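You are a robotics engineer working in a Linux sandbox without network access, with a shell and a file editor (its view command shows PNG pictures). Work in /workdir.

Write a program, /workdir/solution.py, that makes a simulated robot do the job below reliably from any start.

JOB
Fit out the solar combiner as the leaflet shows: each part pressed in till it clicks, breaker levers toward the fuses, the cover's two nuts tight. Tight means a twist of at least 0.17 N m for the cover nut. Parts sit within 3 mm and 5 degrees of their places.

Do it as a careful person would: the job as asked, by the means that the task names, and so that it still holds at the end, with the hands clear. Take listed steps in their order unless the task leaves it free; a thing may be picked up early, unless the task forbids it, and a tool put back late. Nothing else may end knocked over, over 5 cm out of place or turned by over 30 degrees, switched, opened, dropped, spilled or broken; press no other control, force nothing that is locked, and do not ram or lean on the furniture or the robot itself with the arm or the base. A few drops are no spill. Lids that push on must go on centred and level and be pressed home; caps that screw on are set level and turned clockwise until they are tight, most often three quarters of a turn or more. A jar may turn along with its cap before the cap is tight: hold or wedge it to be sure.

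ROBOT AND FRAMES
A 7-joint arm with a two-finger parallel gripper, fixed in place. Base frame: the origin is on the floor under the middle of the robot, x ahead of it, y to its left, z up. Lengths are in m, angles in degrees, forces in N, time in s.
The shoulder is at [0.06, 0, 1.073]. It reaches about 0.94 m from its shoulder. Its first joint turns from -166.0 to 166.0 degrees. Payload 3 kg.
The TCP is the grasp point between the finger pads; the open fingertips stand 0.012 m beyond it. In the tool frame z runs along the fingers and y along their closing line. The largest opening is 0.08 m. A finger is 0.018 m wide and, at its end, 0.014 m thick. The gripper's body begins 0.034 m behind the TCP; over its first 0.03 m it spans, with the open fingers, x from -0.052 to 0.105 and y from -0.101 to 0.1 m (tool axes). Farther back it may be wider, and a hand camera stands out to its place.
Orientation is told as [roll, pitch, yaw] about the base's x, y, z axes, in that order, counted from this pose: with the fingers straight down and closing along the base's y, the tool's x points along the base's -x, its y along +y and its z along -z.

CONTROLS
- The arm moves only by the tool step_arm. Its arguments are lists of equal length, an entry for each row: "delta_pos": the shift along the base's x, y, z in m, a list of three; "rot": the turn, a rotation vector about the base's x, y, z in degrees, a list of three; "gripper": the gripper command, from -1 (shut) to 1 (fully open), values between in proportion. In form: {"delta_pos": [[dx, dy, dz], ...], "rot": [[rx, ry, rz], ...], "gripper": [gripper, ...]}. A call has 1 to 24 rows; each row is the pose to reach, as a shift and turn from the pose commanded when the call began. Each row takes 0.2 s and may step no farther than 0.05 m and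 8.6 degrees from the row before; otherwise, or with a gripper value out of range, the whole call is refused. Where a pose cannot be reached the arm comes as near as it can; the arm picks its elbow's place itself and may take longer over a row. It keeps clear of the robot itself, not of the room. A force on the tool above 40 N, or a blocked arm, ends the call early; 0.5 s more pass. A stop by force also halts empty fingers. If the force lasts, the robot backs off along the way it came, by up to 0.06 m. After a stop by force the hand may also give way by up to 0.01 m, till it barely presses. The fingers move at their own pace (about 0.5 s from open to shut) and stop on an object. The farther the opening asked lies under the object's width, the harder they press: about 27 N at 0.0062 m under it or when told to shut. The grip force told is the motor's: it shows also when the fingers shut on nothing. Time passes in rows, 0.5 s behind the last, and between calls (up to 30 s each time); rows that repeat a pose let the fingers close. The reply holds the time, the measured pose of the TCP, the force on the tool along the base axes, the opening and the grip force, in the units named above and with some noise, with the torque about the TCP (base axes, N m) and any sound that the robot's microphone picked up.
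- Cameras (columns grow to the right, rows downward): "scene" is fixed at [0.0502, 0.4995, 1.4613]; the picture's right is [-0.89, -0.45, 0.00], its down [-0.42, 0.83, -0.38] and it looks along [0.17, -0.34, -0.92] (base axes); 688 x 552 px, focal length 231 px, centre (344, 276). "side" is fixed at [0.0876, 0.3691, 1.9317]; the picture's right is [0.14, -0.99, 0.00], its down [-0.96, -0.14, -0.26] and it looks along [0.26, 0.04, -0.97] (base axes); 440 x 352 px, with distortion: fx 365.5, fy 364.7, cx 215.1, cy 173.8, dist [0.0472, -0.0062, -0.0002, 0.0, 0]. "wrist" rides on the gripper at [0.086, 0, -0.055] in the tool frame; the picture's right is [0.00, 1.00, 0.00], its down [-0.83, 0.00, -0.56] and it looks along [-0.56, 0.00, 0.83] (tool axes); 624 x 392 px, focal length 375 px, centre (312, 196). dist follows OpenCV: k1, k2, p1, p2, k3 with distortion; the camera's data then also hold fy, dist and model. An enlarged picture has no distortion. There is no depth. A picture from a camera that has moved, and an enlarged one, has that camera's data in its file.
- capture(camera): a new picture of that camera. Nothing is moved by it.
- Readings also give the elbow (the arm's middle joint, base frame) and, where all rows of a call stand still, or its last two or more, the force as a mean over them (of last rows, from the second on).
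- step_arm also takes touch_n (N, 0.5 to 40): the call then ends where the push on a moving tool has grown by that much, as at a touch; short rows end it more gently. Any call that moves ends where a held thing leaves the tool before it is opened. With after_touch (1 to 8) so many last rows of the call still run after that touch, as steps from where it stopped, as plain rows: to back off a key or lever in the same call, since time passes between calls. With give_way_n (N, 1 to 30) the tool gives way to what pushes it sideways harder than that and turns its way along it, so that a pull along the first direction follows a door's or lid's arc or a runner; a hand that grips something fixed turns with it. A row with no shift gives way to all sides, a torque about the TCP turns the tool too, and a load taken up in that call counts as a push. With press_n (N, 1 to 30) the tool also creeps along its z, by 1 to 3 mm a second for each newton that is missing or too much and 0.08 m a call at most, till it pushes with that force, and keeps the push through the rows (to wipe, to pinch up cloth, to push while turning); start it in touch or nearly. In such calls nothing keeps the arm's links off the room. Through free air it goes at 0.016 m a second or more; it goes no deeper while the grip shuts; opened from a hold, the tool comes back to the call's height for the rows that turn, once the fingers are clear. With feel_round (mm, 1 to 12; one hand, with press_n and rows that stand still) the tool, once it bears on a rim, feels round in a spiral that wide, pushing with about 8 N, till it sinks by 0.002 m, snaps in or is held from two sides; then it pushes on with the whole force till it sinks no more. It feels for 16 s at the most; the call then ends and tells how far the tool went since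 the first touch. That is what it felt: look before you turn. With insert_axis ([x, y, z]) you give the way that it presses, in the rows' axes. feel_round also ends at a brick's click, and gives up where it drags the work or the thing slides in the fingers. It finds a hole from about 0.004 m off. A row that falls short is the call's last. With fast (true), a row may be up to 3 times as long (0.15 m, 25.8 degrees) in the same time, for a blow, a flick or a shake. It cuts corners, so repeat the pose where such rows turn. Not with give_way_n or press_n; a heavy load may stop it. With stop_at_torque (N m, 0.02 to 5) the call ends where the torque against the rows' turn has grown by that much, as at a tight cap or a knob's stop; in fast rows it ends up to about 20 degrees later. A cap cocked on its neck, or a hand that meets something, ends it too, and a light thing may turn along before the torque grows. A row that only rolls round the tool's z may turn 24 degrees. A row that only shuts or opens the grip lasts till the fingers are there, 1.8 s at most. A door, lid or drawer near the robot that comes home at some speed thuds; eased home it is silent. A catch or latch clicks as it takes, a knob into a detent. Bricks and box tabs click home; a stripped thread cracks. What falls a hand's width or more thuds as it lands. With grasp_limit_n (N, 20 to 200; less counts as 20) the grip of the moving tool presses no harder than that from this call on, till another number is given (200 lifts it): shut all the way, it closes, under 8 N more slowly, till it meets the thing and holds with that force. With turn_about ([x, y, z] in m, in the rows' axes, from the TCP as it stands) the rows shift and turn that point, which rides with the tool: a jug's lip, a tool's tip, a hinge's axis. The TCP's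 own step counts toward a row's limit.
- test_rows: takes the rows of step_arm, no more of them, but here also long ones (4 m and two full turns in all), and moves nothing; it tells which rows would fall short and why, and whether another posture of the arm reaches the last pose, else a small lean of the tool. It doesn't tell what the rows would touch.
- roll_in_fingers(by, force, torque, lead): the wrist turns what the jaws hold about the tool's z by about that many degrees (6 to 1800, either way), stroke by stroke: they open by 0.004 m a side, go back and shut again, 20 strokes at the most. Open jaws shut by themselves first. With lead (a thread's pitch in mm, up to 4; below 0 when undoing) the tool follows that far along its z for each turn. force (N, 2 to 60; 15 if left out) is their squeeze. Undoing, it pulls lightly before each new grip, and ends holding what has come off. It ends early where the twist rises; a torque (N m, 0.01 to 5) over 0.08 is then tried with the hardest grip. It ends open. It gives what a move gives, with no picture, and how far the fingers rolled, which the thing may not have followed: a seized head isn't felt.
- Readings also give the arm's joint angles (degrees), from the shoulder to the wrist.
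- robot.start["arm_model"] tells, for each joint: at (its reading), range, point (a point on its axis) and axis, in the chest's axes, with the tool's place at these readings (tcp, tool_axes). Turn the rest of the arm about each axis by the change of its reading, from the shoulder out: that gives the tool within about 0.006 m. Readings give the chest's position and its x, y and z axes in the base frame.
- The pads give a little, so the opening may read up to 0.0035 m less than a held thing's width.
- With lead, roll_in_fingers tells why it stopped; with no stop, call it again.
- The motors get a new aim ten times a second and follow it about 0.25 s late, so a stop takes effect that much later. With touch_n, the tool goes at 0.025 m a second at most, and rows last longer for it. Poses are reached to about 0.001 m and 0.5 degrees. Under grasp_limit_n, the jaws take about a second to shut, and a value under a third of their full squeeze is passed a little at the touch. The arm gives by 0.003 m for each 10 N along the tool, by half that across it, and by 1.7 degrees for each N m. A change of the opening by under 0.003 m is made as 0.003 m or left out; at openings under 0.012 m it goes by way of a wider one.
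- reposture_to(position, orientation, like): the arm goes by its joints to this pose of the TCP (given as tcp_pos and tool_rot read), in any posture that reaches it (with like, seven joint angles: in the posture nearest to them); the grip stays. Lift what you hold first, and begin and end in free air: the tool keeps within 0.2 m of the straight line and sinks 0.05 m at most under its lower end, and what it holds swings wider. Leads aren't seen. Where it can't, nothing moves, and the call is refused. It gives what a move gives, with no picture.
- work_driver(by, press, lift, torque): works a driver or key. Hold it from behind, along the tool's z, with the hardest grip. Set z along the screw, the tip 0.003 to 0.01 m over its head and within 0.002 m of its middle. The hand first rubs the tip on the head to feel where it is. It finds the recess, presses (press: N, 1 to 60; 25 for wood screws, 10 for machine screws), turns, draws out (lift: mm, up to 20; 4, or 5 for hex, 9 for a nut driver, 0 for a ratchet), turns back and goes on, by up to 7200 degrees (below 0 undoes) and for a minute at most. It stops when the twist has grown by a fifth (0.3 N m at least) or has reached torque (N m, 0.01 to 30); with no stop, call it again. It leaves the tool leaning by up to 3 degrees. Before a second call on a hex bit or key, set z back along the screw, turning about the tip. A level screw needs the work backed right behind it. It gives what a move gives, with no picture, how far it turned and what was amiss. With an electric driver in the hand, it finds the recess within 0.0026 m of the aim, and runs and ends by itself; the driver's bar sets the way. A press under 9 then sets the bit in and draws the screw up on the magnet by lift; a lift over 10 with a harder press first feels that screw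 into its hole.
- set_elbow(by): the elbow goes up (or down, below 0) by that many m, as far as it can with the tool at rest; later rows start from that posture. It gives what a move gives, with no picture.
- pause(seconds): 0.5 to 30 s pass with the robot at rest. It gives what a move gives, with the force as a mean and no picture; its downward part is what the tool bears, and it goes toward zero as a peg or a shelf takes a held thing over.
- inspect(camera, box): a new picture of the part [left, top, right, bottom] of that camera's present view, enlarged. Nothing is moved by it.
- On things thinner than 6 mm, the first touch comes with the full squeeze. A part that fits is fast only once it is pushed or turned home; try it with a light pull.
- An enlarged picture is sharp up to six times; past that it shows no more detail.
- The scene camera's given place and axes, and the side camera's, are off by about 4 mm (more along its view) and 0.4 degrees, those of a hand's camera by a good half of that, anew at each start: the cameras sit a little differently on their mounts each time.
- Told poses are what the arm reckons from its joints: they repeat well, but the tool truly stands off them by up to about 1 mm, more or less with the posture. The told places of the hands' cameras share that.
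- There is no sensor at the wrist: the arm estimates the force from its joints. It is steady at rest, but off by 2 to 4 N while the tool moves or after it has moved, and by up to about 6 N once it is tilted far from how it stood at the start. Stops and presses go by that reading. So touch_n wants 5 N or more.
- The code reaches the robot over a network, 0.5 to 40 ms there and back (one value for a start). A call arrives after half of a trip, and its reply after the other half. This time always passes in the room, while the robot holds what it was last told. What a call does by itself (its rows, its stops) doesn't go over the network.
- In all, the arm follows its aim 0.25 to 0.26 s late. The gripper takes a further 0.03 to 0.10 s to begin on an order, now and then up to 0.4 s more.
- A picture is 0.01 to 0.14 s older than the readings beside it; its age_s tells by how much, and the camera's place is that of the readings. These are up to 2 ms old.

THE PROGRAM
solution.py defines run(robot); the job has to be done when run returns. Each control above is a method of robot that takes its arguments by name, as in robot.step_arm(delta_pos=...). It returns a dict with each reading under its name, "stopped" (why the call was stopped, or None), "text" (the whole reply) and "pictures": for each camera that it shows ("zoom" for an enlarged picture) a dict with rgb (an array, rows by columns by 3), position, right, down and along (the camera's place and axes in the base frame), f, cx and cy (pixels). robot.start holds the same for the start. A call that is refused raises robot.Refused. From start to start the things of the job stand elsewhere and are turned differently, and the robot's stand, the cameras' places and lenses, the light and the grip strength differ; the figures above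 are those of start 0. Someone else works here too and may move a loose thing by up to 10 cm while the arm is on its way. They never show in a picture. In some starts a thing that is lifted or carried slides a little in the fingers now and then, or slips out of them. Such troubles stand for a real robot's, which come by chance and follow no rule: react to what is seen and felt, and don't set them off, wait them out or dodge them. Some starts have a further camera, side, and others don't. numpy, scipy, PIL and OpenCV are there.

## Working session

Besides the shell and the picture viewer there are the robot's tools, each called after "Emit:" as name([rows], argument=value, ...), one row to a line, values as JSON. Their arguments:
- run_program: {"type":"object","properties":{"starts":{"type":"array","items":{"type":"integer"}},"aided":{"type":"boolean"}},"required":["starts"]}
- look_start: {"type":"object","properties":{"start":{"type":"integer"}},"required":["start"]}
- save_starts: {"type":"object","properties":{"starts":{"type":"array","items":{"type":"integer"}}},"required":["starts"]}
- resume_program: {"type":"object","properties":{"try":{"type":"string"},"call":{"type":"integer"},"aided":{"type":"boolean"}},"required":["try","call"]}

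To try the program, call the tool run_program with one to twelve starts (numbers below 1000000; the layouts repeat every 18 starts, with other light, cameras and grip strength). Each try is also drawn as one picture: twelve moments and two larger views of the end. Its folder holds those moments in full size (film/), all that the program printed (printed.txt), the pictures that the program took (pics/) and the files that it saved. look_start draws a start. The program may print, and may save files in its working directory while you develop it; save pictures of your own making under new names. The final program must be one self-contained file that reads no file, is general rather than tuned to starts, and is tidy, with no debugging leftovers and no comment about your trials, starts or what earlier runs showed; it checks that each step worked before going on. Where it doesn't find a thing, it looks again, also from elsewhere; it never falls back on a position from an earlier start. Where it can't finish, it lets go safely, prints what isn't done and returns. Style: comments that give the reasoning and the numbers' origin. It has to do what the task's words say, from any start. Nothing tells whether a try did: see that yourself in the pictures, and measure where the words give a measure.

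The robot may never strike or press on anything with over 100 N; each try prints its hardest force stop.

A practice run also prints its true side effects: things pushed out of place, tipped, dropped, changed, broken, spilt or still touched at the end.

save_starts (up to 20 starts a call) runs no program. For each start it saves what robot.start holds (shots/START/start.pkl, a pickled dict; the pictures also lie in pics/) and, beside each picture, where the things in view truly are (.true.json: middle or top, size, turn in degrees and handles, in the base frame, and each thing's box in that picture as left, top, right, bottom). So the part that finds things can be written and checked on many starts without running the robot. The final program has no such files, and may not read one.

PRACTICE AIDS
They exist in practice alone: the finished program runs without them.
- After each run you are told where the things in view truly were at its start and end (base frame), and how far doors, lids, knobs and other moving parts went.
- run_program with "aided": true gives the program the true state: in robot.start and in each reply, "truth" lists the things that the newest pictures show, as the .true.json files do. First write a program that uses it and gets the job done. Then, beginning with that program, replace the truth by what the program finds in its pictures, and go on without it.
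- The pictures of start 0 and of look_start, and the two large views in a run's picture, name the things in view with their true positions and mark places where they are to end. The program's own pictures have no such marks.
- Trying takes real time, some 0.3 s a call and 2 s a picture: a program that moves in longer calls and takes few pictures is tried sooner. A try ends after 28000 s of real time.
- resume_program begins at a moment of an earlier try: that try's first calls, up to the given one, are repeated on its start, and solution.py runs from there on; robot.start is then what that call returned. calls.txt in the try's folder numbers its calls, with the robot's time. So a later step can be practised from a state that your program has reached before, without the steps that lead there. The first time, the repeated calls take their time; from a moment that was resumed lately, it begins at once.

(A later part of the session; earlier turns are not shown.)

```bash
cd /workdir && ls && wc -l src/*.py && cat build.sh && cat src/a_head.py src/b_kin.py src/c_shape.py
```

```text
ba.py
ba2.py
ba3.py
boxes0.pkl
build.sh
cal.pkl
ds.py
dv.py
fv.py
lib.py
mont.py
o1.txt
o2.txt
pics
pv.py
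q12.pkl
runs
rv.py
shots
solution.py
src
start0
t1.py
t10.py
t11.py
t12.py
t13.py
t14.py
t15.py
t16.py
t2.py
t3.py
t4.py
t5.py
t6.py
t7.py
t8.py
t9.py
tr.sh
truth.py
tune.py
tune2.py
v
   97 src/a_head.py
   76 src/b_kin.py
  126 src/c_shape.py
  170 src/d_models.py
   13 src/e1.py
   26 src/e2.py
   18 src/e3.py
   12 src/e4.py
  231 src/e_vision.py
  125 src/f_fit.py
  123 src/g_arm.py
  130 src/h_bench.py
  266 src/i_plan.py
  237 src/j_job.py
   47 src/x_base.py
   40 src/x_dev.py
 1737 total
#!/bin/sh
# lib.py: library only (offline use); solution.py: library + extra files given
cd /workdir
cat src/[a-w]_*.py > lib.py
cat src/[a-w]_*.py "$@" > solution.py
python3 -c "import ast;ast.parse(open('solution.py').read())"
"""Fits out the solar combiner in the leaflet's order.

Surge plugs (red, green, red), breakers, comb bar, fuses (blue, yellow, yellow,
blue), fuse guard, clear cover, cover nuts.

Everything is located by fitting edge models to the hand camera's pictures. Just
before a part goes in, part and box are measured in one picture, so the errors of
the camera and of the arm cancel and a slide in the fingers is allowed for.

Poses are 4 x 4 matrices. Lengths are in m (shapes are given in mm), angles in degrees.
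"""
import functools
import itertools
import re

import cv2
import numpy as np
from scipy.spatial import ConvexHull
from scipy.spatial.transform import Rotation

MM = 0.001
UP = np.array([0.0, 0.0, 1.0])
TABLE_Z = 0.740  # height of the bench top


class Trouble(Exception):
    """A step did not work out; the message says what was seen or felt."""


# ---------------------------------------------------------------- poses

def pose(position=(0, 0, 0), axes=np.eye(3)):
    out = np.eye(4)
    out[:3, :3], out[:3, 3] = axes, position
    return out


def shift(x=0.0, y=0.0, z=0.0):
    return pose((x, y, z))


def turn(axis, degrees):
    i, j = {'x': (1, 2), 'y': (2, 0), 'z': (0, 1)}[axis]
    out, c, s = np.eye(4), np.cos(np.radians(degrees)), np.sin(np.radians(degrees))
    out[i, i], out[i, j], out[j, i], out[j, j] = c, -s, s, c
    return out


def twist(v):
    """Pose from a shift (m) and a rotation vector (rad)."""
    return pose(v[:3], Rotation.from_rotvec(v[3:6]).as_matrix())


def inverse(p):
    return pose(-p[:3, :3].T @ p[:3, 3], p[:3, :3].T)


def apply(p, points):
    return np.asarray(points, float) @ p[:3, :3].T + p[:3, 3]


def heading(v):
    return float(np.degrees(np.arctan2(v[1], v[0])))


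def wrap(degrees, period=360.0):
    return (degrees + period / 2) % period - period / 2


def turn_between(a, b):
    """Rotation vector (degrees, base axes) that takes pose a to pose b."""
    return Rotation.from_matrix(b[:3, :3] @ a[:3, :3].T).as_rotvec(degrees=True)


def apart(a, b):
    """Distance and angle between two poses."""
    return float(np.linalg.norm(a[:3, 3] - b[:3, 3])), float(np.linalg.norm(turn_between(a, b)))


def raised(p, by):
    return shift(z=by) @ p


def at_height(p, z):
    return raised(p, z - p[2, 3])


FINGERS_DOWN = turn('y', 180)


def tool_pose(position, yaw, lean=0.0):
    """Fingers down. A lean above 0 lifts the camera's side, about the closing line."""
    return pose(position) @ turn('z', yaw) @ turn('y', lean) @ FINGERS_DOWN


def tool_yaw(p):
    return heading(p[:3, 1]) - 90


# ---------------------------------------------------------------- kinematics

STRAIGHT_ELBOW = 27.0  # the fourth joint's reading


class Chain:
    """The arm's joints as robot.start tells them; used to plan what can be reached."""

    def __init__(self, start):
        model = start['arm_model']
        chest = pose(start['chest position'], np.array(start['chest axes']).T)
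        self.zero = np.array(model['at'], float)
        self.low, self.high = np.array(model['range'], float).T
        self.points = apply(chest, model['point'])
        self.axes = np.array(model['axis']) @ chest[:3, :3].T
        self.axes /= np.linalg.norm(self.axes, axis=1)[:, None]
        self.tool = chest @ pose(model['tcp'], Rotation.from_matrix(np.array(model['tool_axes']).T).as_matrix())
        self.shoulder = self.points[0]
        self.skew = np.array([np.cross(np.eye(3), a) for a in self.axes])

    def forward(self, joints):
        """The tool's pose, and a point on and the axis of each joint."""
        angle = np.radians(joints - self.zero)[:, None, None]
        turns = np.eye(3) + np.sin(angle) * self.skew + (1 - np.cos(angle)) * (self.skew @ self.skew)
        axes, position = np.eye(3), np.zeros(3)
        points, lines = np.empty((7, 3)), np.empty((7, 3))
        for k in range(7):
            points[k], lines[k] = axes @ self.points[k] + position, axes @ self.axes[k]
            axes = axes @ turns[k]
            position = points[k] - axes @ self.points[k]
        return pose(position, axes) @ self.tool, points, lines

    def bearing(self, p):
        return heading(p[:3, 3] - self.shoulder)

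    def solve(self, goal, spare=6.0):
        """Joint angles for a pose, elbow up and `spare` degrees inside each limit, or None."""
        bearing = self.bearing(goal)
        roll = wrap(bearing - tool_yaw(goal) + 45) - 45  # the last joint's range is centred on -45
        joints = np.array([bearing, 25, 0, 100, 0, 55, roll], float)
        low, high = self.low + spare, self.high - spare
        low[3] = STRAIGHT_ELBOW + 9
        low[2], high[2] = -20.0, 20.0  # the elbow is to stay up
        for _ in range(25):
            now, points, lines = self.forward(joints)
            miss = np.r_[goal[:3, 3] - now[:3, 3], 0.3 * np.radians(turn_between(now, goal))]
            if np.linalg.norm(miss) < 3e-4:
                return joints
            jacobian = np.r_[np.cross(lines, now[:3, 3] - points).T, 0.3 * lines.T]
            jacobian[:, 2] *= 0.3  # swing the elbow sideways only where that is needed
            step = jacobian.T @ np.linalg.solve(jacobian @ jacobian.T + 2e-4 * np.eye(6), miss)
            step[2] *= 0.3
            step = np.degrees(step)
            joints = np.clip(joints + step * min(1.0, 25 / np.abs(step).max()), low, high)
        return None

    def arc(self, start, goal):
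        """Poses along a swing round the shoulder, turning the hand the way that keeps its last joint in range."""
        def polar(p):
            out = p[:3, 3] - self.shoulder
            bearing, yaw = heading(out), tool_yaw(p)
            tilt = Rotation.from_matrix((turn('z', -yaw) @ p @ FINGERS_DOWN)[:3, :3]).as_rotvec()
            return np.r_[np.hypot(*out[:2]), bearing, p[2, 3], wrap(yaw - bearing - 45) + 45, tilt]

        a, b = polar(start), polar(goal)
        distance, angle = apart(start, goal)
        for count in itertools.count(max(1, int(distance / 0.04), int(max(angle, abs(b[1] + b[3] - a[1] - a[3])) / 7))):
            poses = []
            for k in range(count + 1):
                radius, bearing, z, yaw, *tilt = a + (b - a) * k / count
                poses.append(shift(*self.shoulder[:2], z) @ turn('z', bearing) @ shift(radius)
                             @ turn('z', yaw) @ twist(np.r_[0, 0, 0, tilt]) @ FINGERS_DOWN)
            if (np.max([apart(p, q) for p, q in zip(poses, poses[1:])], axis=0) < (0.04, 7.0)).all():
                return poses[1:]


# ---------------------------------------------------------------- shapes

def block(x, y, z, colour=None, bevel=(0, 0)):
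    """A block from its three ranges; bevel cuts its lower and its upper rim."""
    rings = [(z[0], bevel[0]), (z[0] + bevel[0], 0), (z[1] - bevel[1], 0), (z[1], bevel[1])]
    return [(a, b, h) for h, cut in rings for a in (x[0] + cut, x[1] - cut) for b in (y[0] + cut, y[1] - cut)], colour


def round_bar(diameter, span, colour=None, centre=(0, 0), axis='z'):
    angles = np.arange(24) * np.pi / 12
    ring = np.c_[np.cos(angles), np.sin(angles)] * diameter / 2 + centre
    return [(a, b, h) if axis == 'z' else (a, h, b) for h in span for a, b in ring], colour


def joined(first, second):
    """The convex solid that spans two others."""
    return first[0] + second[0], first[1]


def patch(x, y, z, colour=None, facing=UP):
    """A printed rectangle: a range along two axes, one number along the axis that it faces."""
    a, b, c, d = itertools.product(*(v if np.ndim(v) else (v,) for v in (x, y, z)))
    return np.array([a, b, d, c], float), colour, np.array(facing, float)


def disc(diameter, x, y, z, colour=None):
    return np.array(round_bar(diameter, (z,), centre=(x, y))[0])[::2], colour, UP


class Shape:
    """Convex solids and flat prints, with samples along their edges and on their coloured faces."""

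    def __init__(self, solids, prints=(), spacing=2.5, solid_edges=True):
        self.planes, self.solids, rows, self.coats = [], [], [], {}
        for corners, colour in solids:
            hull = ConvexHull(np.unique(np.array(corners, float), axis=0) * MM)
            self.planes.append(np.unique(hull.equations.round(6), axis=0))
            self.solids.append(hull.points[hull.vertices])
            for face, others in enumerate(hull.neighbors if solid_edges else ()):
                n1 = hull.equations[face, :3]
                self._coat(colour, hull.points[hull.simplices[face]], n1)
                for k, other in enumerate(others):
                    n2 = hull.equations[other, :3]
                    if face < other and n1 @ n2 < 0.999:
                        a, b = hull.points[np.delete(hull.simplices[face], k)]
                        rows += self._along(a, b, n1, n2, n1 @ n2 < 0.8, spacing)
        for corners, colour, normal in prints:
            for a, b in zip(corners * MM, np.roll(corners, -1, 0) * MM):
                rows += self._along(a, b, normal, normal, True, spacing)
                self._coat(colour, np.array([a, b, corners.mean(0) * MM]), normal)
        self.point, self.tangent, self.n1, self.n2, self.crease = (
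            [np.array(column) for column in zip(*rows)] if rows else [None] * 5)
        self.coats = {colour: [np.array(column) for column in zip(*spots)] for colour, spots in self.coats.items()}
        self.parts = {colour: np.concatenate([part[0] for part in (*solids, *prints) if part[1] == colour]) * MM
                      for colour in self.coats}
        self.corners = np.concatenate(self.solids)
        self.firsts = np.cumsum([0] + [len(s) for s in self.solids[:-1]])
        self.low, self.high = self.corners.min(0), self.corners.max(0)
        self.middle, self.radius = (self.low + self.high) / 2, np.linalg.norm(self.high - self.low) / 2

    @staticmethod
    def _along(a, b, n1, n2, crease, spacing):
        length = np.linalg.norm(b - a)
        count = int(round(length / (spacing * MM))) or int(length > MM)
        return [(a + (b - a) * (k + 1) / (count + 1), (b - a) / length, n1, n2, crease) for k in range(count)]

    def _coat(self, colour, triangle, normal):
        area = np.linalg.norm(np.cross(triangle[1] - triangle[0], triangle[2] - triangle[0])) / 2
        if colour and area > 4 * MM * MM:
            n = int(np.clip(np.sqrt(area) / (7 * MM), 0, 4))
            shares = np.array([(i, j, n - i - j) for i in range(n + 1) for j in range(n + 1 - i)]) + 0.6
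            spots = shares @ triangle / (n + 1.8)
            self.coats.setdefault(colour, []).extend((p, normal * area / len(spots)) for p in spots)

    def distance(self, points):
        """How far points (own frame) lie outside; never more than the true distance."""
        return np.min([(points @ p[:, :3].T + p[:, 3]).max(1) for p in self.planes], axis=0)

    def hides(self, points, eye, grown=-0.3 * MM):
        """Which lines of sight (own frame) pass through the shape."""
        hidden, sight = np.zeros(len(points), bool), eye - points
        nearest = np.clip(((self.middle - points) * sight).sum(1) / (sight ** 2).sum(1), 0, 1)
        near = np.linalg.norm(points + nearest[:, None] * sight - self.middle, axis=1) < self.radius + 3 * MM
        for p in self.planes if near.any() else ():
            depth, rate = points[near] @ p[:, :3].T + p[:, 3] - grown, sight[near] @ p[:, :3].T
            when = -depth / np.where(np.abs(rate) < 1e-12, 1e-12, rate)
            enter, leave = np.where(rate < 0, when, 0).max(1), np.where(rate >= 0, when, 1).min(1)
            hidden[near] |= np.maximum(enter, 0) < np.minimum(leave, 1)
        return hidden

    def edges(self, at, eye):
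        """Indices of the edge samples that show from `eye`: outline, creases and prints."""
        eye = apply(inverse(at), eye)
        sight = eye - self.point
        sight /= np.linalg.norm(sight, axis=1)[:, None]
        c1, c2 = (sight * self.n1).sum(1), (sight * self.n2).sum(1)
        index = np.flatnonzero((c1 * c2 < 0) | (self.crease & (np.minimum(c1, c2) > 0.12)))
        return index[~self.hides(self.point[index], eye)]

    def faces(self, at, eye):
        """For each colour: the points of that colour that show from `eye`, and the area that each stands for."""
        own_eye = apply(inverse(at), eye)
        for colour, (points, areas) in self.coats.items():
            sight = own_eye - points
            weight = (sight * areas).sum(1) / np.linalg.norm(sight, axis=1)
            seen = weight > 0
            seen[seen] = ~self.hides(points[seen], own_eye)
            yield colour, apply(at, points[seen]), weight[seen]


def gap(first, first_at, second, second_at):
    """The clearance between two shapes, from their extents along separating axes; never more than it truly is."""
    between = inverse(first_at) @ second_at
    rough = np.linalg.norm(apply(between, second.middle) - first.middle) - first.radius - second.radius
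    if rough > 0.03:
        return rough
    own, other = np.eye(3), between[:3, :3].T
    axes = np.r_[own, other, np.cross(own[:, None], other).reshape(9, 3), [apply(between, second.middle) * (1, 1, 0)]]
    length = np.linalg.norm(axes, axis=1)
    axes = axes[length > 0.01] / length[length > 0.01, None]
    a, b = first.corners @ axes.T, apply(between, second.corners) @ axes.T
    ahead = np.minimum.reduceat(b, second.firsts) - np.maximum.reduceat(a, first.firsts)[:, None]
    behind = np.minimum.reduceat(a, first.firsts)[:, None] - np.maximum.reduceat(b, second.firsts)
    return float(np.maximum(ahead, behind).max(2).min())
```

```bash
cd /workdir && cat src/d_models.py src/e_vision.py
```

```text
# ---------------------------------------------------------------- the kit
# All sizes were measured in calibrated close-up pictures.
# The box's frame: origin on the bench under its middle, x toward the breakers, y to the rear.

FLOOR = 16.3  # the floor of the pockets, which is also the level of the colour marks
POCKET_Y, CLIP_Y = 40.0, -52.0
PLUG_POCKETS = (('red plug', -67.0), ('green plug', -45.5), ('red plug', -24.0))
BREAKER_POCKETS = (24.0, 45.5, 67.0)
FUSE_CLIPS = (('blue fuse', -48.0), ('yellow fuse', -16.0), ('yellow fuse', 16.0), ('blue fuse', 48.0))
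POSTS = (-103.0, 103.0)
POST_TOP, STUD_TOP, RIM_TOP = 95.5, 106.0, 33.0


def both(half):
    return -half, half


def _box():
    marks = [(x, CLIP_Y, 12.2, 24.2, kind.split()[0]) for kind, x in FUSE_CLIPS]
    marks += [(x, 8, 16.2, 10.2, kind.split()[0]) for kind, x in PLUG_POCKETS]
    pockets = [x for _, x in PLUG_POCKETS] + list(BREAKER_POCKETS)
    marks += [(x, POCKET_Y + dy, 6.2, 8.2, 'copper') for x in pockets for dy in both(13)]
    prints = [patch((x - w / 2, x + w / 2), (y - d / 2, y + d / 2), FLOOR, colour) for x, y, w, d, colour in marks]
    solids = [block(both(124), span, (0, RIM_TOP)) for span in ((-101, -93), (93, 101))]
    solids += [block(span, both(101), (0, RIM_TOP)) for span in ((-124, -116), (116, 124))]
    solids += [block(both(136), both(12), (0, 5)), block(both(60), (-113, -100), (0, 24))]  # fixing tabs, cable glands
    solids += [round_bar(16, (0, POST_TOP), centre=(x, 0)) for x in POSTS]
    solids += [round_bar(6, (POST_TOP, STUD_TOP), centre=(x, 0)) for x in POSTS]
    for centre, half in ((-45.5, 23), (45.5, 39.5)):  # the pockets' walls
        y, z = (POCKET_Y - half - 1.5, POCKET_Y + half + 1.5), (0, FLOOR + 11)
        solids += [block((x - 1.5, x + 1.5), y, z) for x in centre + 21.5 * np.arange(-1.5, 2)]
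        solids += [block((centre - 33, centre + 33), (e - 1, e + 1), z) for e in (POCKET_Y - half, POCKET_Y + half)]
    solids += [block(both(60), span, (0, FLOOR + 19)) for span in ((-81, -67), (-37, -23))]  # the rows of clips
    solids += [block(both(116), both(93), (0, FLOOR - 0.5))]
    return Shape(solids, prints, solid_edges=False)


BOX = _box()


class Kind:
    """A sort of loose thing. All its measures are given in mm.

    sign: the colour that gives it away, about how wide that patch is and where its middle lies.
    rests: the ways it can lie, likeliest first, each with the turn about the vertical after which it looks the same.
    holds: the line along which the fingers close, the width there and where the pads' middle goes; best first.
    top: where the shut fingers can push it down, and the line along which they then lie side by side.
    bulk: the room that it takes up, where that is more than what shows in pictures.
    """

    def __init__(self, name, shape, sign, rests, holds=(), top=None, bulk=None):
        self.name, self.shape, self.bulk = name, shape, bulk or shape
        self.sign, self.sign_at = (sign[0], sign[1] * MM), np.array(sign[2]) * MM
        self.rests = rests
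        self.holds = [(np.array(line), width * MM, np.array(point) * MM) for line, width, point in holds]
        self.top = top and (np.array(top[0]) * MM, top[1])

    def resting(self, rest, position, yaw):
        """The pose in which it lies with its middle above `position`."""
        at = turn('z', yaw) @ rest
        middle = apply(at, self.shape.middle)
        return pose(np.asarray(position) - (middle[0], middle[1], apply(at, self.bulk.corners)[:, 2].min())) @ at

    def levelled(self, at, floor):
        """The pose next to `at` in which one of its axes is vertical and it stands on the floor."""
        axis = at[:3, np.abs(at[2, :3]).argmax()]
        rest = twist(np.r_[0, 0, 0, np.cross(axis * np.sign(axis[2]), UP)]) @ pose(axes=at[:3, :3])
        return self.resting(rest, (*apply(at, self.shape.middle)[:2], floor), 0)

    def squared(self, at):
        """The same without a change in height, and only if it is nearly level; small tilts are errors of the fit."""
        level = self.levelled(at, 0)
        level = raised(level, (apply(at, self.shape.middle) - apply(level, self.shape.middle))[2])
        return level if apart(level, at)[1] < 6 else at


X, Y, Z = np.eye(3)
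UPRIGHT, UPSIDE_DOWN = np.eye(4), turn('y', 180)
ON_LEFT, ON_RIGHT, ON_BACK = turn('y', -90), turn('y', 90), turn('x', -90)


def _plug(colour):
    shape = Shape([block(both(9), both(22.5), (0, 54), colour, (1.4, 1.0))])
    rests = [(ON_LEFT, 180), (UPRIGHT, 180), (ON_BACK, 180)]
    holds = [(Y, 45, (0, 0, z)) for z in (43, 27, 11)] + [(Z, 54, (0, y, 27)) for y in (0, -12, 12)]
    holds += [(X, 18, (0, y, z)) for y, z in ((0, 43), (-12, 27), (12, 27), (0, 11))]
    return Kind(colour + ' plug', shape, (colour, 22, (0, 0, 27)), rests, holds, ((0, 0, 54), Y))


def _fuse(colour):
    solids = [round_bar(14, both(16), colour, axis='y')]
    solids += [round_bar(14.1, span, 'plain', axis='y') for span in ((-25.4, -16), (16, 25.4))]
    holds = [(X, 14, (0, y, 3)) for y in (0, -14, 14)] + [(Y, 51, (0, 0, 3))]
    return Kind(colour + ' fuse', Shape(solids), (colour, 7, (0, 0, 0)), [(UPRIGHT, 180)], holds, ((0, 0, 7), Y))


def _breaker():  # the lever is on its -y side, the hole for the comb on its +y side
    solids = [block(both(9), both(39), (0, 44.5), 'pale', (1.8, 0)), block(both(9), both(22.5), (44.5, 67), 'pale'),
              block(both(5.8), (-16.3, -7.2), (67, 74), 'blue', (0, 0.6))]
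    rests = [(UPRIGHT, 360), (ON_LEFT, 360), (ON_RIGHT, 360)]
    holds = [(Y, 45, (0, 0, 58)), (X, 18, (0, 0, 57)), (Z, 67, (0, 9, 33))] + [(Z, 44.5, (0, y, 22)) for y in both(33)]
    shape = Shape(solids, [disc(6.5, 0, 31, 44.5)])
    return Kind('breaker', shape, ('blue', 7, (0, -12, 71)), rests, holds, ((0, 9, 67), Y))


def _comb():
    solids = [block(both(28.8), both(6), (10, 23.3), 'dark'), block(both(9.75), both(5.9), (23.3, 43), 'dark')]
    solids += [round_bar(4, (0.5, 10), centre=(x, 0)) for x in (-21.5, 0, 21.5)]
    stripes = [patch(both(27.5), y, (11.5, 15.9), 'copper', (0, np.sign(y), 0)) for y in both(6)]
    holds = [(X, 19.5, (0, 0, 41)), (X, 19.5, (0, 0, 35)), (X, 58, (0, 0, 17)), (Z, 43, (0, 0, 21.5)), (Y, 12, (0, 0, 33))]
    shape = Shape(solids, stripes, 2.0)
    return Kind('comb bar', shape, ('dark', 12, (0, 0, 25)), [(ON_BACK, 360)], holds, ((0, 0, 43), X))


def _nut():
    shape = Shape([round_bar(14.7, (0, 9.3), 'dark'), round_bar(21.8, (9.3, 23.8), 'dark')])
    holds = [(turn('z', angle)[:3, 0], 22, (0, 0, 17)) for angle in range(0, 180, 30)]
    return Kind('cover nut', shape, ('dark', 12, (0, 0, 15)), [(UPRIGHT, 0), (UPSIDE_DOWN, 0), (ON_BACK, 360)], holds)


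def _guard():
    solids = [block(both(68.8), both(33), (0, 33.4), 'orange'), block(both(24.5), both(5), (33.4, 51.8), 'orange')]
    holds = [(X, 49, (0, 0, 44)), (Y, 10, (0, 0, 44))] + [(Y, 66, (x, 0, 25)) for x in both(50)]
    shape = Shape(solids, spacing=4)
    return Kind('fuse guard', shape, ('orange', 60, (0, 0, 30)), [(UPRIGHT, 180)], holds, ((0, 0, 52), X))


def _cover():  # only its handle shows well
    handle = block(both(49.8), both(15), (74, 94.5))
    shape = Shape([handle], [patch(both(45), both(14.5), 94.5, 'yellow')], 3)
    bulk = Shape([handle, block(both(124), both(101), (0, 75))], solid_edges=False)
    return Kind('clear cover', shape, ('yellow', 36, (0, 0, 94.5)), [(UPRIGHT, 180)], [(Y, 30, (0, 0, 86))], bulk=bulk)


def _board():  # two tall ribs at one end; those between the fuses are low
    ribs = [block((x - 4, x + 4), both(29), (BOARD_TOP, 19)) for x in (76, 90)]
    shape = Shape([block(both(110), both(32), (0, BOARD_TOP), 'wood')], spacing=4)
    bulk = Shape([block(both(110), both(32), (0, 11))] + ribs, solid_edges=False)
    return Kind('fuse board', shape, ('wood', 90, (50, 0, BOARD_TOP)), [(UPRIGHT, 360)], bulk=bulk)


BOARD_TOP = 8.0
KINDS = {kind.name: kind for kind in (_guard(), _cover(), _board(), _plug('red'), _plug('green'),
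                                      _fuse('blue'), _fuse('yellow'), _breaker(), _nut(), _comb())}

# The leaflet leans back from its lower edge; in its frame y runs up the sheet and z stands out of it.
LEAFLET = Shape([block(both(210), (0, 328), (-6, 0))], solid_edges=False)
LEAFLET_LEAN = turn('x', 54)


class Step:
    """One part and its place in the box (mm).

    entry: how far above its seat it first meets the box. spins: the turns at which it fits.
    short: how far above its seat the fingers must let go, to push it home from above afterwards.
    """

    def __init__(self, name, place, entry, spins=(0, 180), short=0.0, lean=25):
        self.kind, self.entry, self.short, self.lean = KINDS[name], entry * MM, short * MM, lean
        self.seats = [pose(np.array(place) * MM) @ turn('z', spin) for spin in spins]


STEPS = ([Step(name, (x, POCKET_Y, FLOOR), 12) for name, x in PLUG_POCKETS]
         + [Step('breaker', (x, POCKET_Y, FLOOR - 0.3), 12, spins=(0,)) for x in BREAKER_POCKETS]
         + [Step('comb bar', (BREAKER_POCKETS[1], POCKET_Y + 31, FLOOR + 34.2), 10, short=5.5, lean=46)]
         + [Step(name, (x, CLIP_Y, FLOOR + 10.3), 16) for name, x in FUSE_CLIPS]
         + [Step('fuse guard', (0, CLIP_Y, 5.7), 30), Step('clear cover', (0, 0, 26.4), 9)]
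         + [Step('cover nut', (x, 0, 101), 6, spins=range(0, 360, 30)) for x in POSTS])


# ---------------------------------------------------------------- pictures

def ramp(value, low, high):
    return np.clip((value - low) / (high - low), 0, 1)


def grey_of(rgb):
    """The colour cast: the median tint of the pixels that are nearly grey, as most of the room is."""
    pixels = np.asarray(rgb, np.float32)[::3, ::3].reshape(-1, 3) + 1
    tint = pixels / pixels.mean(1, keepdims=True)
    plain = (np.ptp(tint, axis=1) < 0.3) & (pixels.mean(1) > 25) & (pixels.max(1) < 245)
    return np.median(tint[plain], axis=0) if plain.sum() > 50 else np.ones(3, np.float32)


# The kit's colours in the plane (log red/green, log green/blue): hue, its spread and the least strength.
HUES = {'red': (0, 12, 0.20), 'orange': (40, 12, 0.42), 'copper': (40, 15, 0.12), 'wood': (51, 10, 0.14),
        'yellow': (79, 9, 0.26), 'green': (139, 20, 0.12), 'blue': (-115, 20, 0.12)}


class Picture:
    """A picture with its camera. `mount` corrects the told camera pose, in the camera's own axes.

    blockers: (shape, pose) of what stands in the way of the view.
    """

    def __init__(self, data, mount=np.eye(4), grey=None, blockers=()):
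        axes = Rotation.from_matrix(np.c_[data['right'], data['down'], data['along']]).as_matrix()
        self.told = pose(data['position'], axes)
        self.focus = np.array([data['f'], data.get('fy', data['f'])])
        self.centre = np.array([data['cx'], data['cy']]) - 0.5
        self.bend = data.get('dist', (0, 0))[:2]
        self.rgb = cv2.GaussianBlur(np.asarray(data['rgb'], np.float32), (0, 0), 0.8)
        self.grey = grey_of(self.rgb) if grey is None else grey
        self.size = np.array(self.rgb.shape[1::-1])
        self.blockers, self.line_maps = list(blockers), {}
        self.remount(mount)

    def remount(self, mount):
        self.pose = self.told @ mount
        self.eye = self.pose[:3, 3]

    def project(self, points):
        local = (np.asarray(points) - self.eye) @ self.pose[:3, :3]
        flat = local[..., :2] / np.maximum(local[..., 2:], 1e-3)
        r2 = np.minimum((flat ** 2).sum(-1, keepdims=True), 2.0)
        return flat * (1 + self.bend[0] * r2 + self.bend[1] * r2 ** 2) * self.focus + self.centre

    def point_at(self, pixel, z):
        """Where the hand camera's line of sight through a pixel has height z."""
        ray = self.pose[:3, :3] @ np.r_[(pixel - self.centre) / self.focus, 1]
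        return self.eye + ray * (z - self.eye[2]) / min(ray[2], -0.05)

    def scale(self, points):
        """Pixels per metre at these points."""
        return self.focus[0] / np.maximum((np.asarray(points) - self.eye) @ self.pose[:3, 2], 1e-3)

    def shows(self, pixels, border=2):
        return ((pixels >= border) & (pixels <= self.size - 1 - border)).all(-1)

    def sample(self, pixels, image):
        grid = np.clip(pixels, -9, 9999).astype(np.float32).reshape(-1, pixels.shape[-2], 2)
        values = cv2.remap(image, grid, None, cv2.INTER_LINEAR, borderMode=cv2.BORDER_REPLICATE)
        return values.reshape(pixels.shape[:-1] + values.shape[2:])

    def unblocked(self, points, blockers=()):
        seen = self.shows(self.project(points), 4)
        for shape, where in self.blockers + list(blockers):
            back = inverse(where)
            seen[seen] = ~shape.hides(apply(back, points[seen]), apply(back, self.eye), grown=1.5 * MM)
        return seen

    def share_seen(self, shape, at, blockers=()):
        """The share of a shape's edges that nothing hides."""
        return self.unblocked(apply(at, shape.point[shape.edges(at, self.eye)]), blockers).mean()

    def colours(self):
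        """How much each pixel looks like each of the kit's colours, 0 to 1."""
        logs = np.log(self.rgb / self.grey + 12).astype(np.float32)  # the offset calms the grain in dark places
        warm, sunny = logs[..., 0] - logs[..., 1], logs[..., 1] - logs[..., 2]
        hue, strength = np.degrees(np.arctan2(sunny, warm)), np.hypot(warm, sunny)
        maps = {name: ramp(np.abs(wrap(hue - middle)), spread + 9, spread) * ramp(strength, least, least + 0.12)
                for name, (middle, spread, least) in HUES.items()}
        maps['wood'] *= ramp(strength, 0.62, 0.52)
        maps['plain'] = ramp(strength, 0.24, 0.12)
        # Dark and pale are told against the surroundings, since the light falls off along the bench.
        light = logs.mean(2)
        around = cv2.medianBlur(cv2.resize(light * 40, None, fx=0.25, fy=0.25).astype(np.uint8), 31)
        light -= cv2.resize(around, tuple(self.size)).astype(np.float32) / 40
        maps['dark'] = maps['plain'] * ramp(light, -0.12, -0.40)
        maps['pale'] = maps['plain'] * ramp(light, -0.60, 0.15)
        return maps

    def lines(self, colour):
        """The direction of edges as a vector at twice their angle, about 1 long on the sharpest edge nearby."""
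        if colour not in self.line_maps:
            layers = np.dstack([np.sqrt(self.rgb + 8), cv2.GaussianBlur(self.colours[colour], (0, 0), 0.8) * 2.5])
            dx, dy = (cv2.Sobel(layers, -1, *order) / 8 for order in ((1, 0), (0, 1)))
            xx, yy, xy = (dx * dx).sum(2), (dy * dy).sum(2), (dx * dy).sum(2)
            sharpest = cv2.dilate(xx + yy, np.ones((5, 5), np.uint8)) + 0.25 ** 2
            self.line_maps[colour] = 1.4 * cv2.GaussianBlur(np.dstack([xx - yy, 2 * xy]) / sharpest[..., None], (0, 0), 1)
        return self.line_maps[colour]

    def outside(self, shapes):
        """A map that is 0 on and just around these shapes, and 1 elsewhere."""
        free = np.ones(self.rgb.shape[:2], np.float32)
        for shape, at in shapes:
            for corners in shape.solids:
                outline = cv2.convexHull(self.project(apply(at, corners)).clip(-5000, 5000).round().astype(np.int32))
                cv2.fillConvexPoly(free, outline, 0)
                cv2.polylines(free, [outline], True, 0, 5)
        return free

    def colour_match(self, shape, at, offsets=np.zeros((1, 2)), blockers=()):
        """How well a shape's colours are borne out (0 to 1), for each of some shifts in pixels."""
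        matches = []
        for colour, points, weight in shape.faces(at, self.eye):
            seen = self.unblocked(points, blockers)
            if seen.any():
                values = self.sample(self.project(points[seen]) + offsets[:, None], self.colours[colour])
                matches.append(values @ weight[seen] / weight[seen].sum())
        return np.mean(matches, axis=0) if matches else np.zeros(len(offsets))

    def line_match(self, shape, at, offsets, colour):
        """How well a shape's edges are borne out (0 to 1), for each of some shifts in pixels."""
        index = shape.edges(at, self.eye)[::2]
        points = apply(at, shape.point[index])
        pixels = self.project(points)
        dx, dy = (self.project(points + shape.tangent[index] @ at[:3, :3].T * MM) - pixels).T
        wanted = np.c_[dy * dy - dx * dx, -2 * dx * dy] * (self.shows(pixels) / (dx * dx + dy * dy + 1e-9))[:, None]
        found = self.sample(pixels + offsets[:, None], self.lines(colour)).reshape(len(offsets), -1)
        return (found @ wanted.ravel().astype(np.float32)).clip(0) / len(index)

    def outline_match(self, shape, at, offsets, colour):
        """How well a colour stops at the outline of a shape's part of that colour (0 to 1), for each shift."""
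        outline = cv2.convexHull(self.project(apply(at, shape.parts[colour])).astype(np.float32))[:, 0]
        sides = np.roll(outline, -1, 0) - outline
        lengths = np.linalg.norm(sides, axis=1) + 1e-6
        ends = np.cumsum(lengths)
        along = (np.arange(32) + 0.5) / 32 * ends[-1]
        k = np.searchsorted(ends, along)
        pixels = outline[k] + sides[k] * (1 + (along - ends[k]) / lengths[k])[:, None]
        outward = 2 * sides[k, ::-1] * (1, -1) / lengths[k, None]
        inner, outer = (self.sample(pixels + side * outward + offsets[:, None], self.colours[colour]) for side in both(1))
        return (inner - outer).mean(1).clip(0)

    def likeliest(self, shape, poses, span, colour):
        """Tries these poses, each slid by up to `span` m along the bench. Returns the few that match best."""
        scale = self.scale(apply(poses[0], shape.middle))
        steps = np.linspace(-span, span, 2 * int(span / max(2 * MM, 1.5 / scale)) + 3) * scale
        offsets = np.array(list(itertools.product(steps, steps)))
        scores = [self.line_match(shape, at, offsets, colour) for at in poses]
        if colour != 'dark':  # shadows run on from dark things
            scores = [(score + self.outline_match(shape, at, offsets, colour)) / 2 for score, at in zip(scores, poses)]
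        finds = []
        for score, at in sorted(zip(scores, poses), key=lambda pair: -pair[0].max())[:6]:
            likely = np.argsort(-score)[:30]
            score = score[likely] * (0.3 + 0.7 * self.colour_match(shape, at, offsets[likely]))
            finds += [(value, at, offsets[k]) for value, k in zip(score, likely)]
        finds.sort(key=lambda find: -find[0])
        chosen = []
        for value, at, offset in finds:
            if value < max(0.15, 0.8 * finds[0][0]) or len(chosen) == 3:
                break
            middle = apply(at, shape.middle)
            at = pose(self.point_at(self.project(middle) + offset, middle[2]) - middle) @ at
            if all(np.abs(apply(at - other, shape.corners)).max() > 3.5 * MM for other in chosen):
                chosen.append(at)
        return chosen

    def patches(self, colour, width, known):
        """The middles (pixels) of patches of a colour, about `width` m wide or more, that no known shape explains."""
        sigma = 0.4 * width * self.scale(self.point_at(self.centre, TABLE_Z))
        level = cv2.GaussianBlur(self.colours[colour] * self.outside(self.blockers + known), (0, 0), sigma)
        # A wider blur on top makes the middle of an evenly coloured patch its highest point.
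        height = level + cv2.GaussianBlur(level, (0, 0), 1.5 * sigma)
        window = np.ones((2 * int(2 * sigma) + 1,) * 2, np.uint8)
        rows, columns = np.nonzero((height >= cv2.dilate(height, window)) & (level > 0.3))
        return np.c_[columns, rows][np.argsort(-level[rows, columns])].astype(float)


BOX_MATCH = 0.75  # the box's marks match by 0.9 and more, other things by 0.6 at most


def spot_box(picture):
    """Looks for the box's row of colour marks. Returns how well it matches (0 to 1) and the box's pose."""
    step = 2.5 * MM
    xs, ys = np.arange(-0.5, 1.0, step), np.arange(-1.0, 1.0, step)
    pixels = picture.project(np.dstack(np.broadcast_arrays(xs[None], ys[:, None], TABLE_Z + FLOOR * MM)))
    maps = {colour: cv2.GaussianBlur(picture.sample(pixels, picture.colours[colour]) * picture.shows(pixels), (0, 0), 1.2)
            for colour in ('red', 'green', 'blue', 'yellow', 'plain')}  # blurred, so that the best match is a peak
    marks = [(kind.split()[0], x, CLIP_Y + dy, 1.0) for kind, x in FUSE_CLIPS for dy in both(5)]
    marks += [(kind.split()[0], x, 8, 1.0) for kind, x in PLUG_POCKETS]
    marks += [('plain', x, CLIP_Y, 0.5) for x in (-80, -32, 0, 32, 80)] + [('plain', x, -12, 0.5) for x in (-40, 0, 40)]
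    rows, columns = np.nonzero(maps['yellow'] > 0.3)
    best = (0.0, np.eye(4))
    for yaw in range(0, 360, 3) if len(rows) else ():
        for anchor in both(16):  # either yellow mark
            score = 0
            for colour, x, y, weight in marks:
                dx, dy, _ = np.round(apply(turn('z', yaw), [x - anchor, y - CLIP_Y, 0]) * MM / step).astype(int)
                score = score + weight * maps[colour][np.clip(rows + dy, 0, len(ys) - 1),
                                                      np.clip(columns + dx, 0, len(xs) - 1)]
            k = np.argmax(score)
            match = float(score[k]) / sum(mark[3] for mark in marks)
            if match > best[0]:
                best = (match, shift(xs[columns[k]], ys[rows[k]], TABLE_Z) @ turn('z', yaw)
                        @ shift(-anchor * MM, -CLIP_Y * MM))
    return best


def spot_leaflet(pictures, box):
    """Looks behind the box for a sheet that is lighter than the bench. Returns how well it matches, and its pose."""
    along, up = np.linspace(-195, 195, 20), np.linspace(20, 150, 6)
    inside, outside = (np.array([(x, bottom, 0) for x in along] + [(x, y, 0) for x in both(side) for y in up]) * MM
                       for bottom, side in ((6, 203), (-14, 222)))
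    places = np.array(list(itertools.product(range(-300, 301, 10), range(120, 330, 6), [0]))) * MM
    lights = [np.where(p.outside(p.blockers + [(BOX, box)]), np.log(p.rgb.mean(2) + 12), np.nan) for p in pictures]
    lights = [cv2.copyMakeBorder(light[1:-1, 1:-1], 1, 1, 1, 1, cv2.BORDER_CONSTANT, value=np.nan) for light in lights]
    best = (0.0, None)
    for yaw in range(-30, 31, 2):
        leaning = turn('z', yaw) @ LEAFLET_LEAN
        points = [apply(box, places[:, None] + apply(leaning, side)) for side in (inside, outside)]
        step = np.array([p.sample(p.project(points[0]), light) - p.sample(p.project(points[1]), light)
                         for p, light in zip(pictures, lights)])
        score = (np.nansum((step / 0.3).clip(-1, 1), axis=0) / np.isfinite(step).sum(0).clip(1)).mean(1)
        if score.max() > best[0]:
            best = (float(score.max()), box @ pose(places[score.argmax()]) @ leaning)
    return best
```

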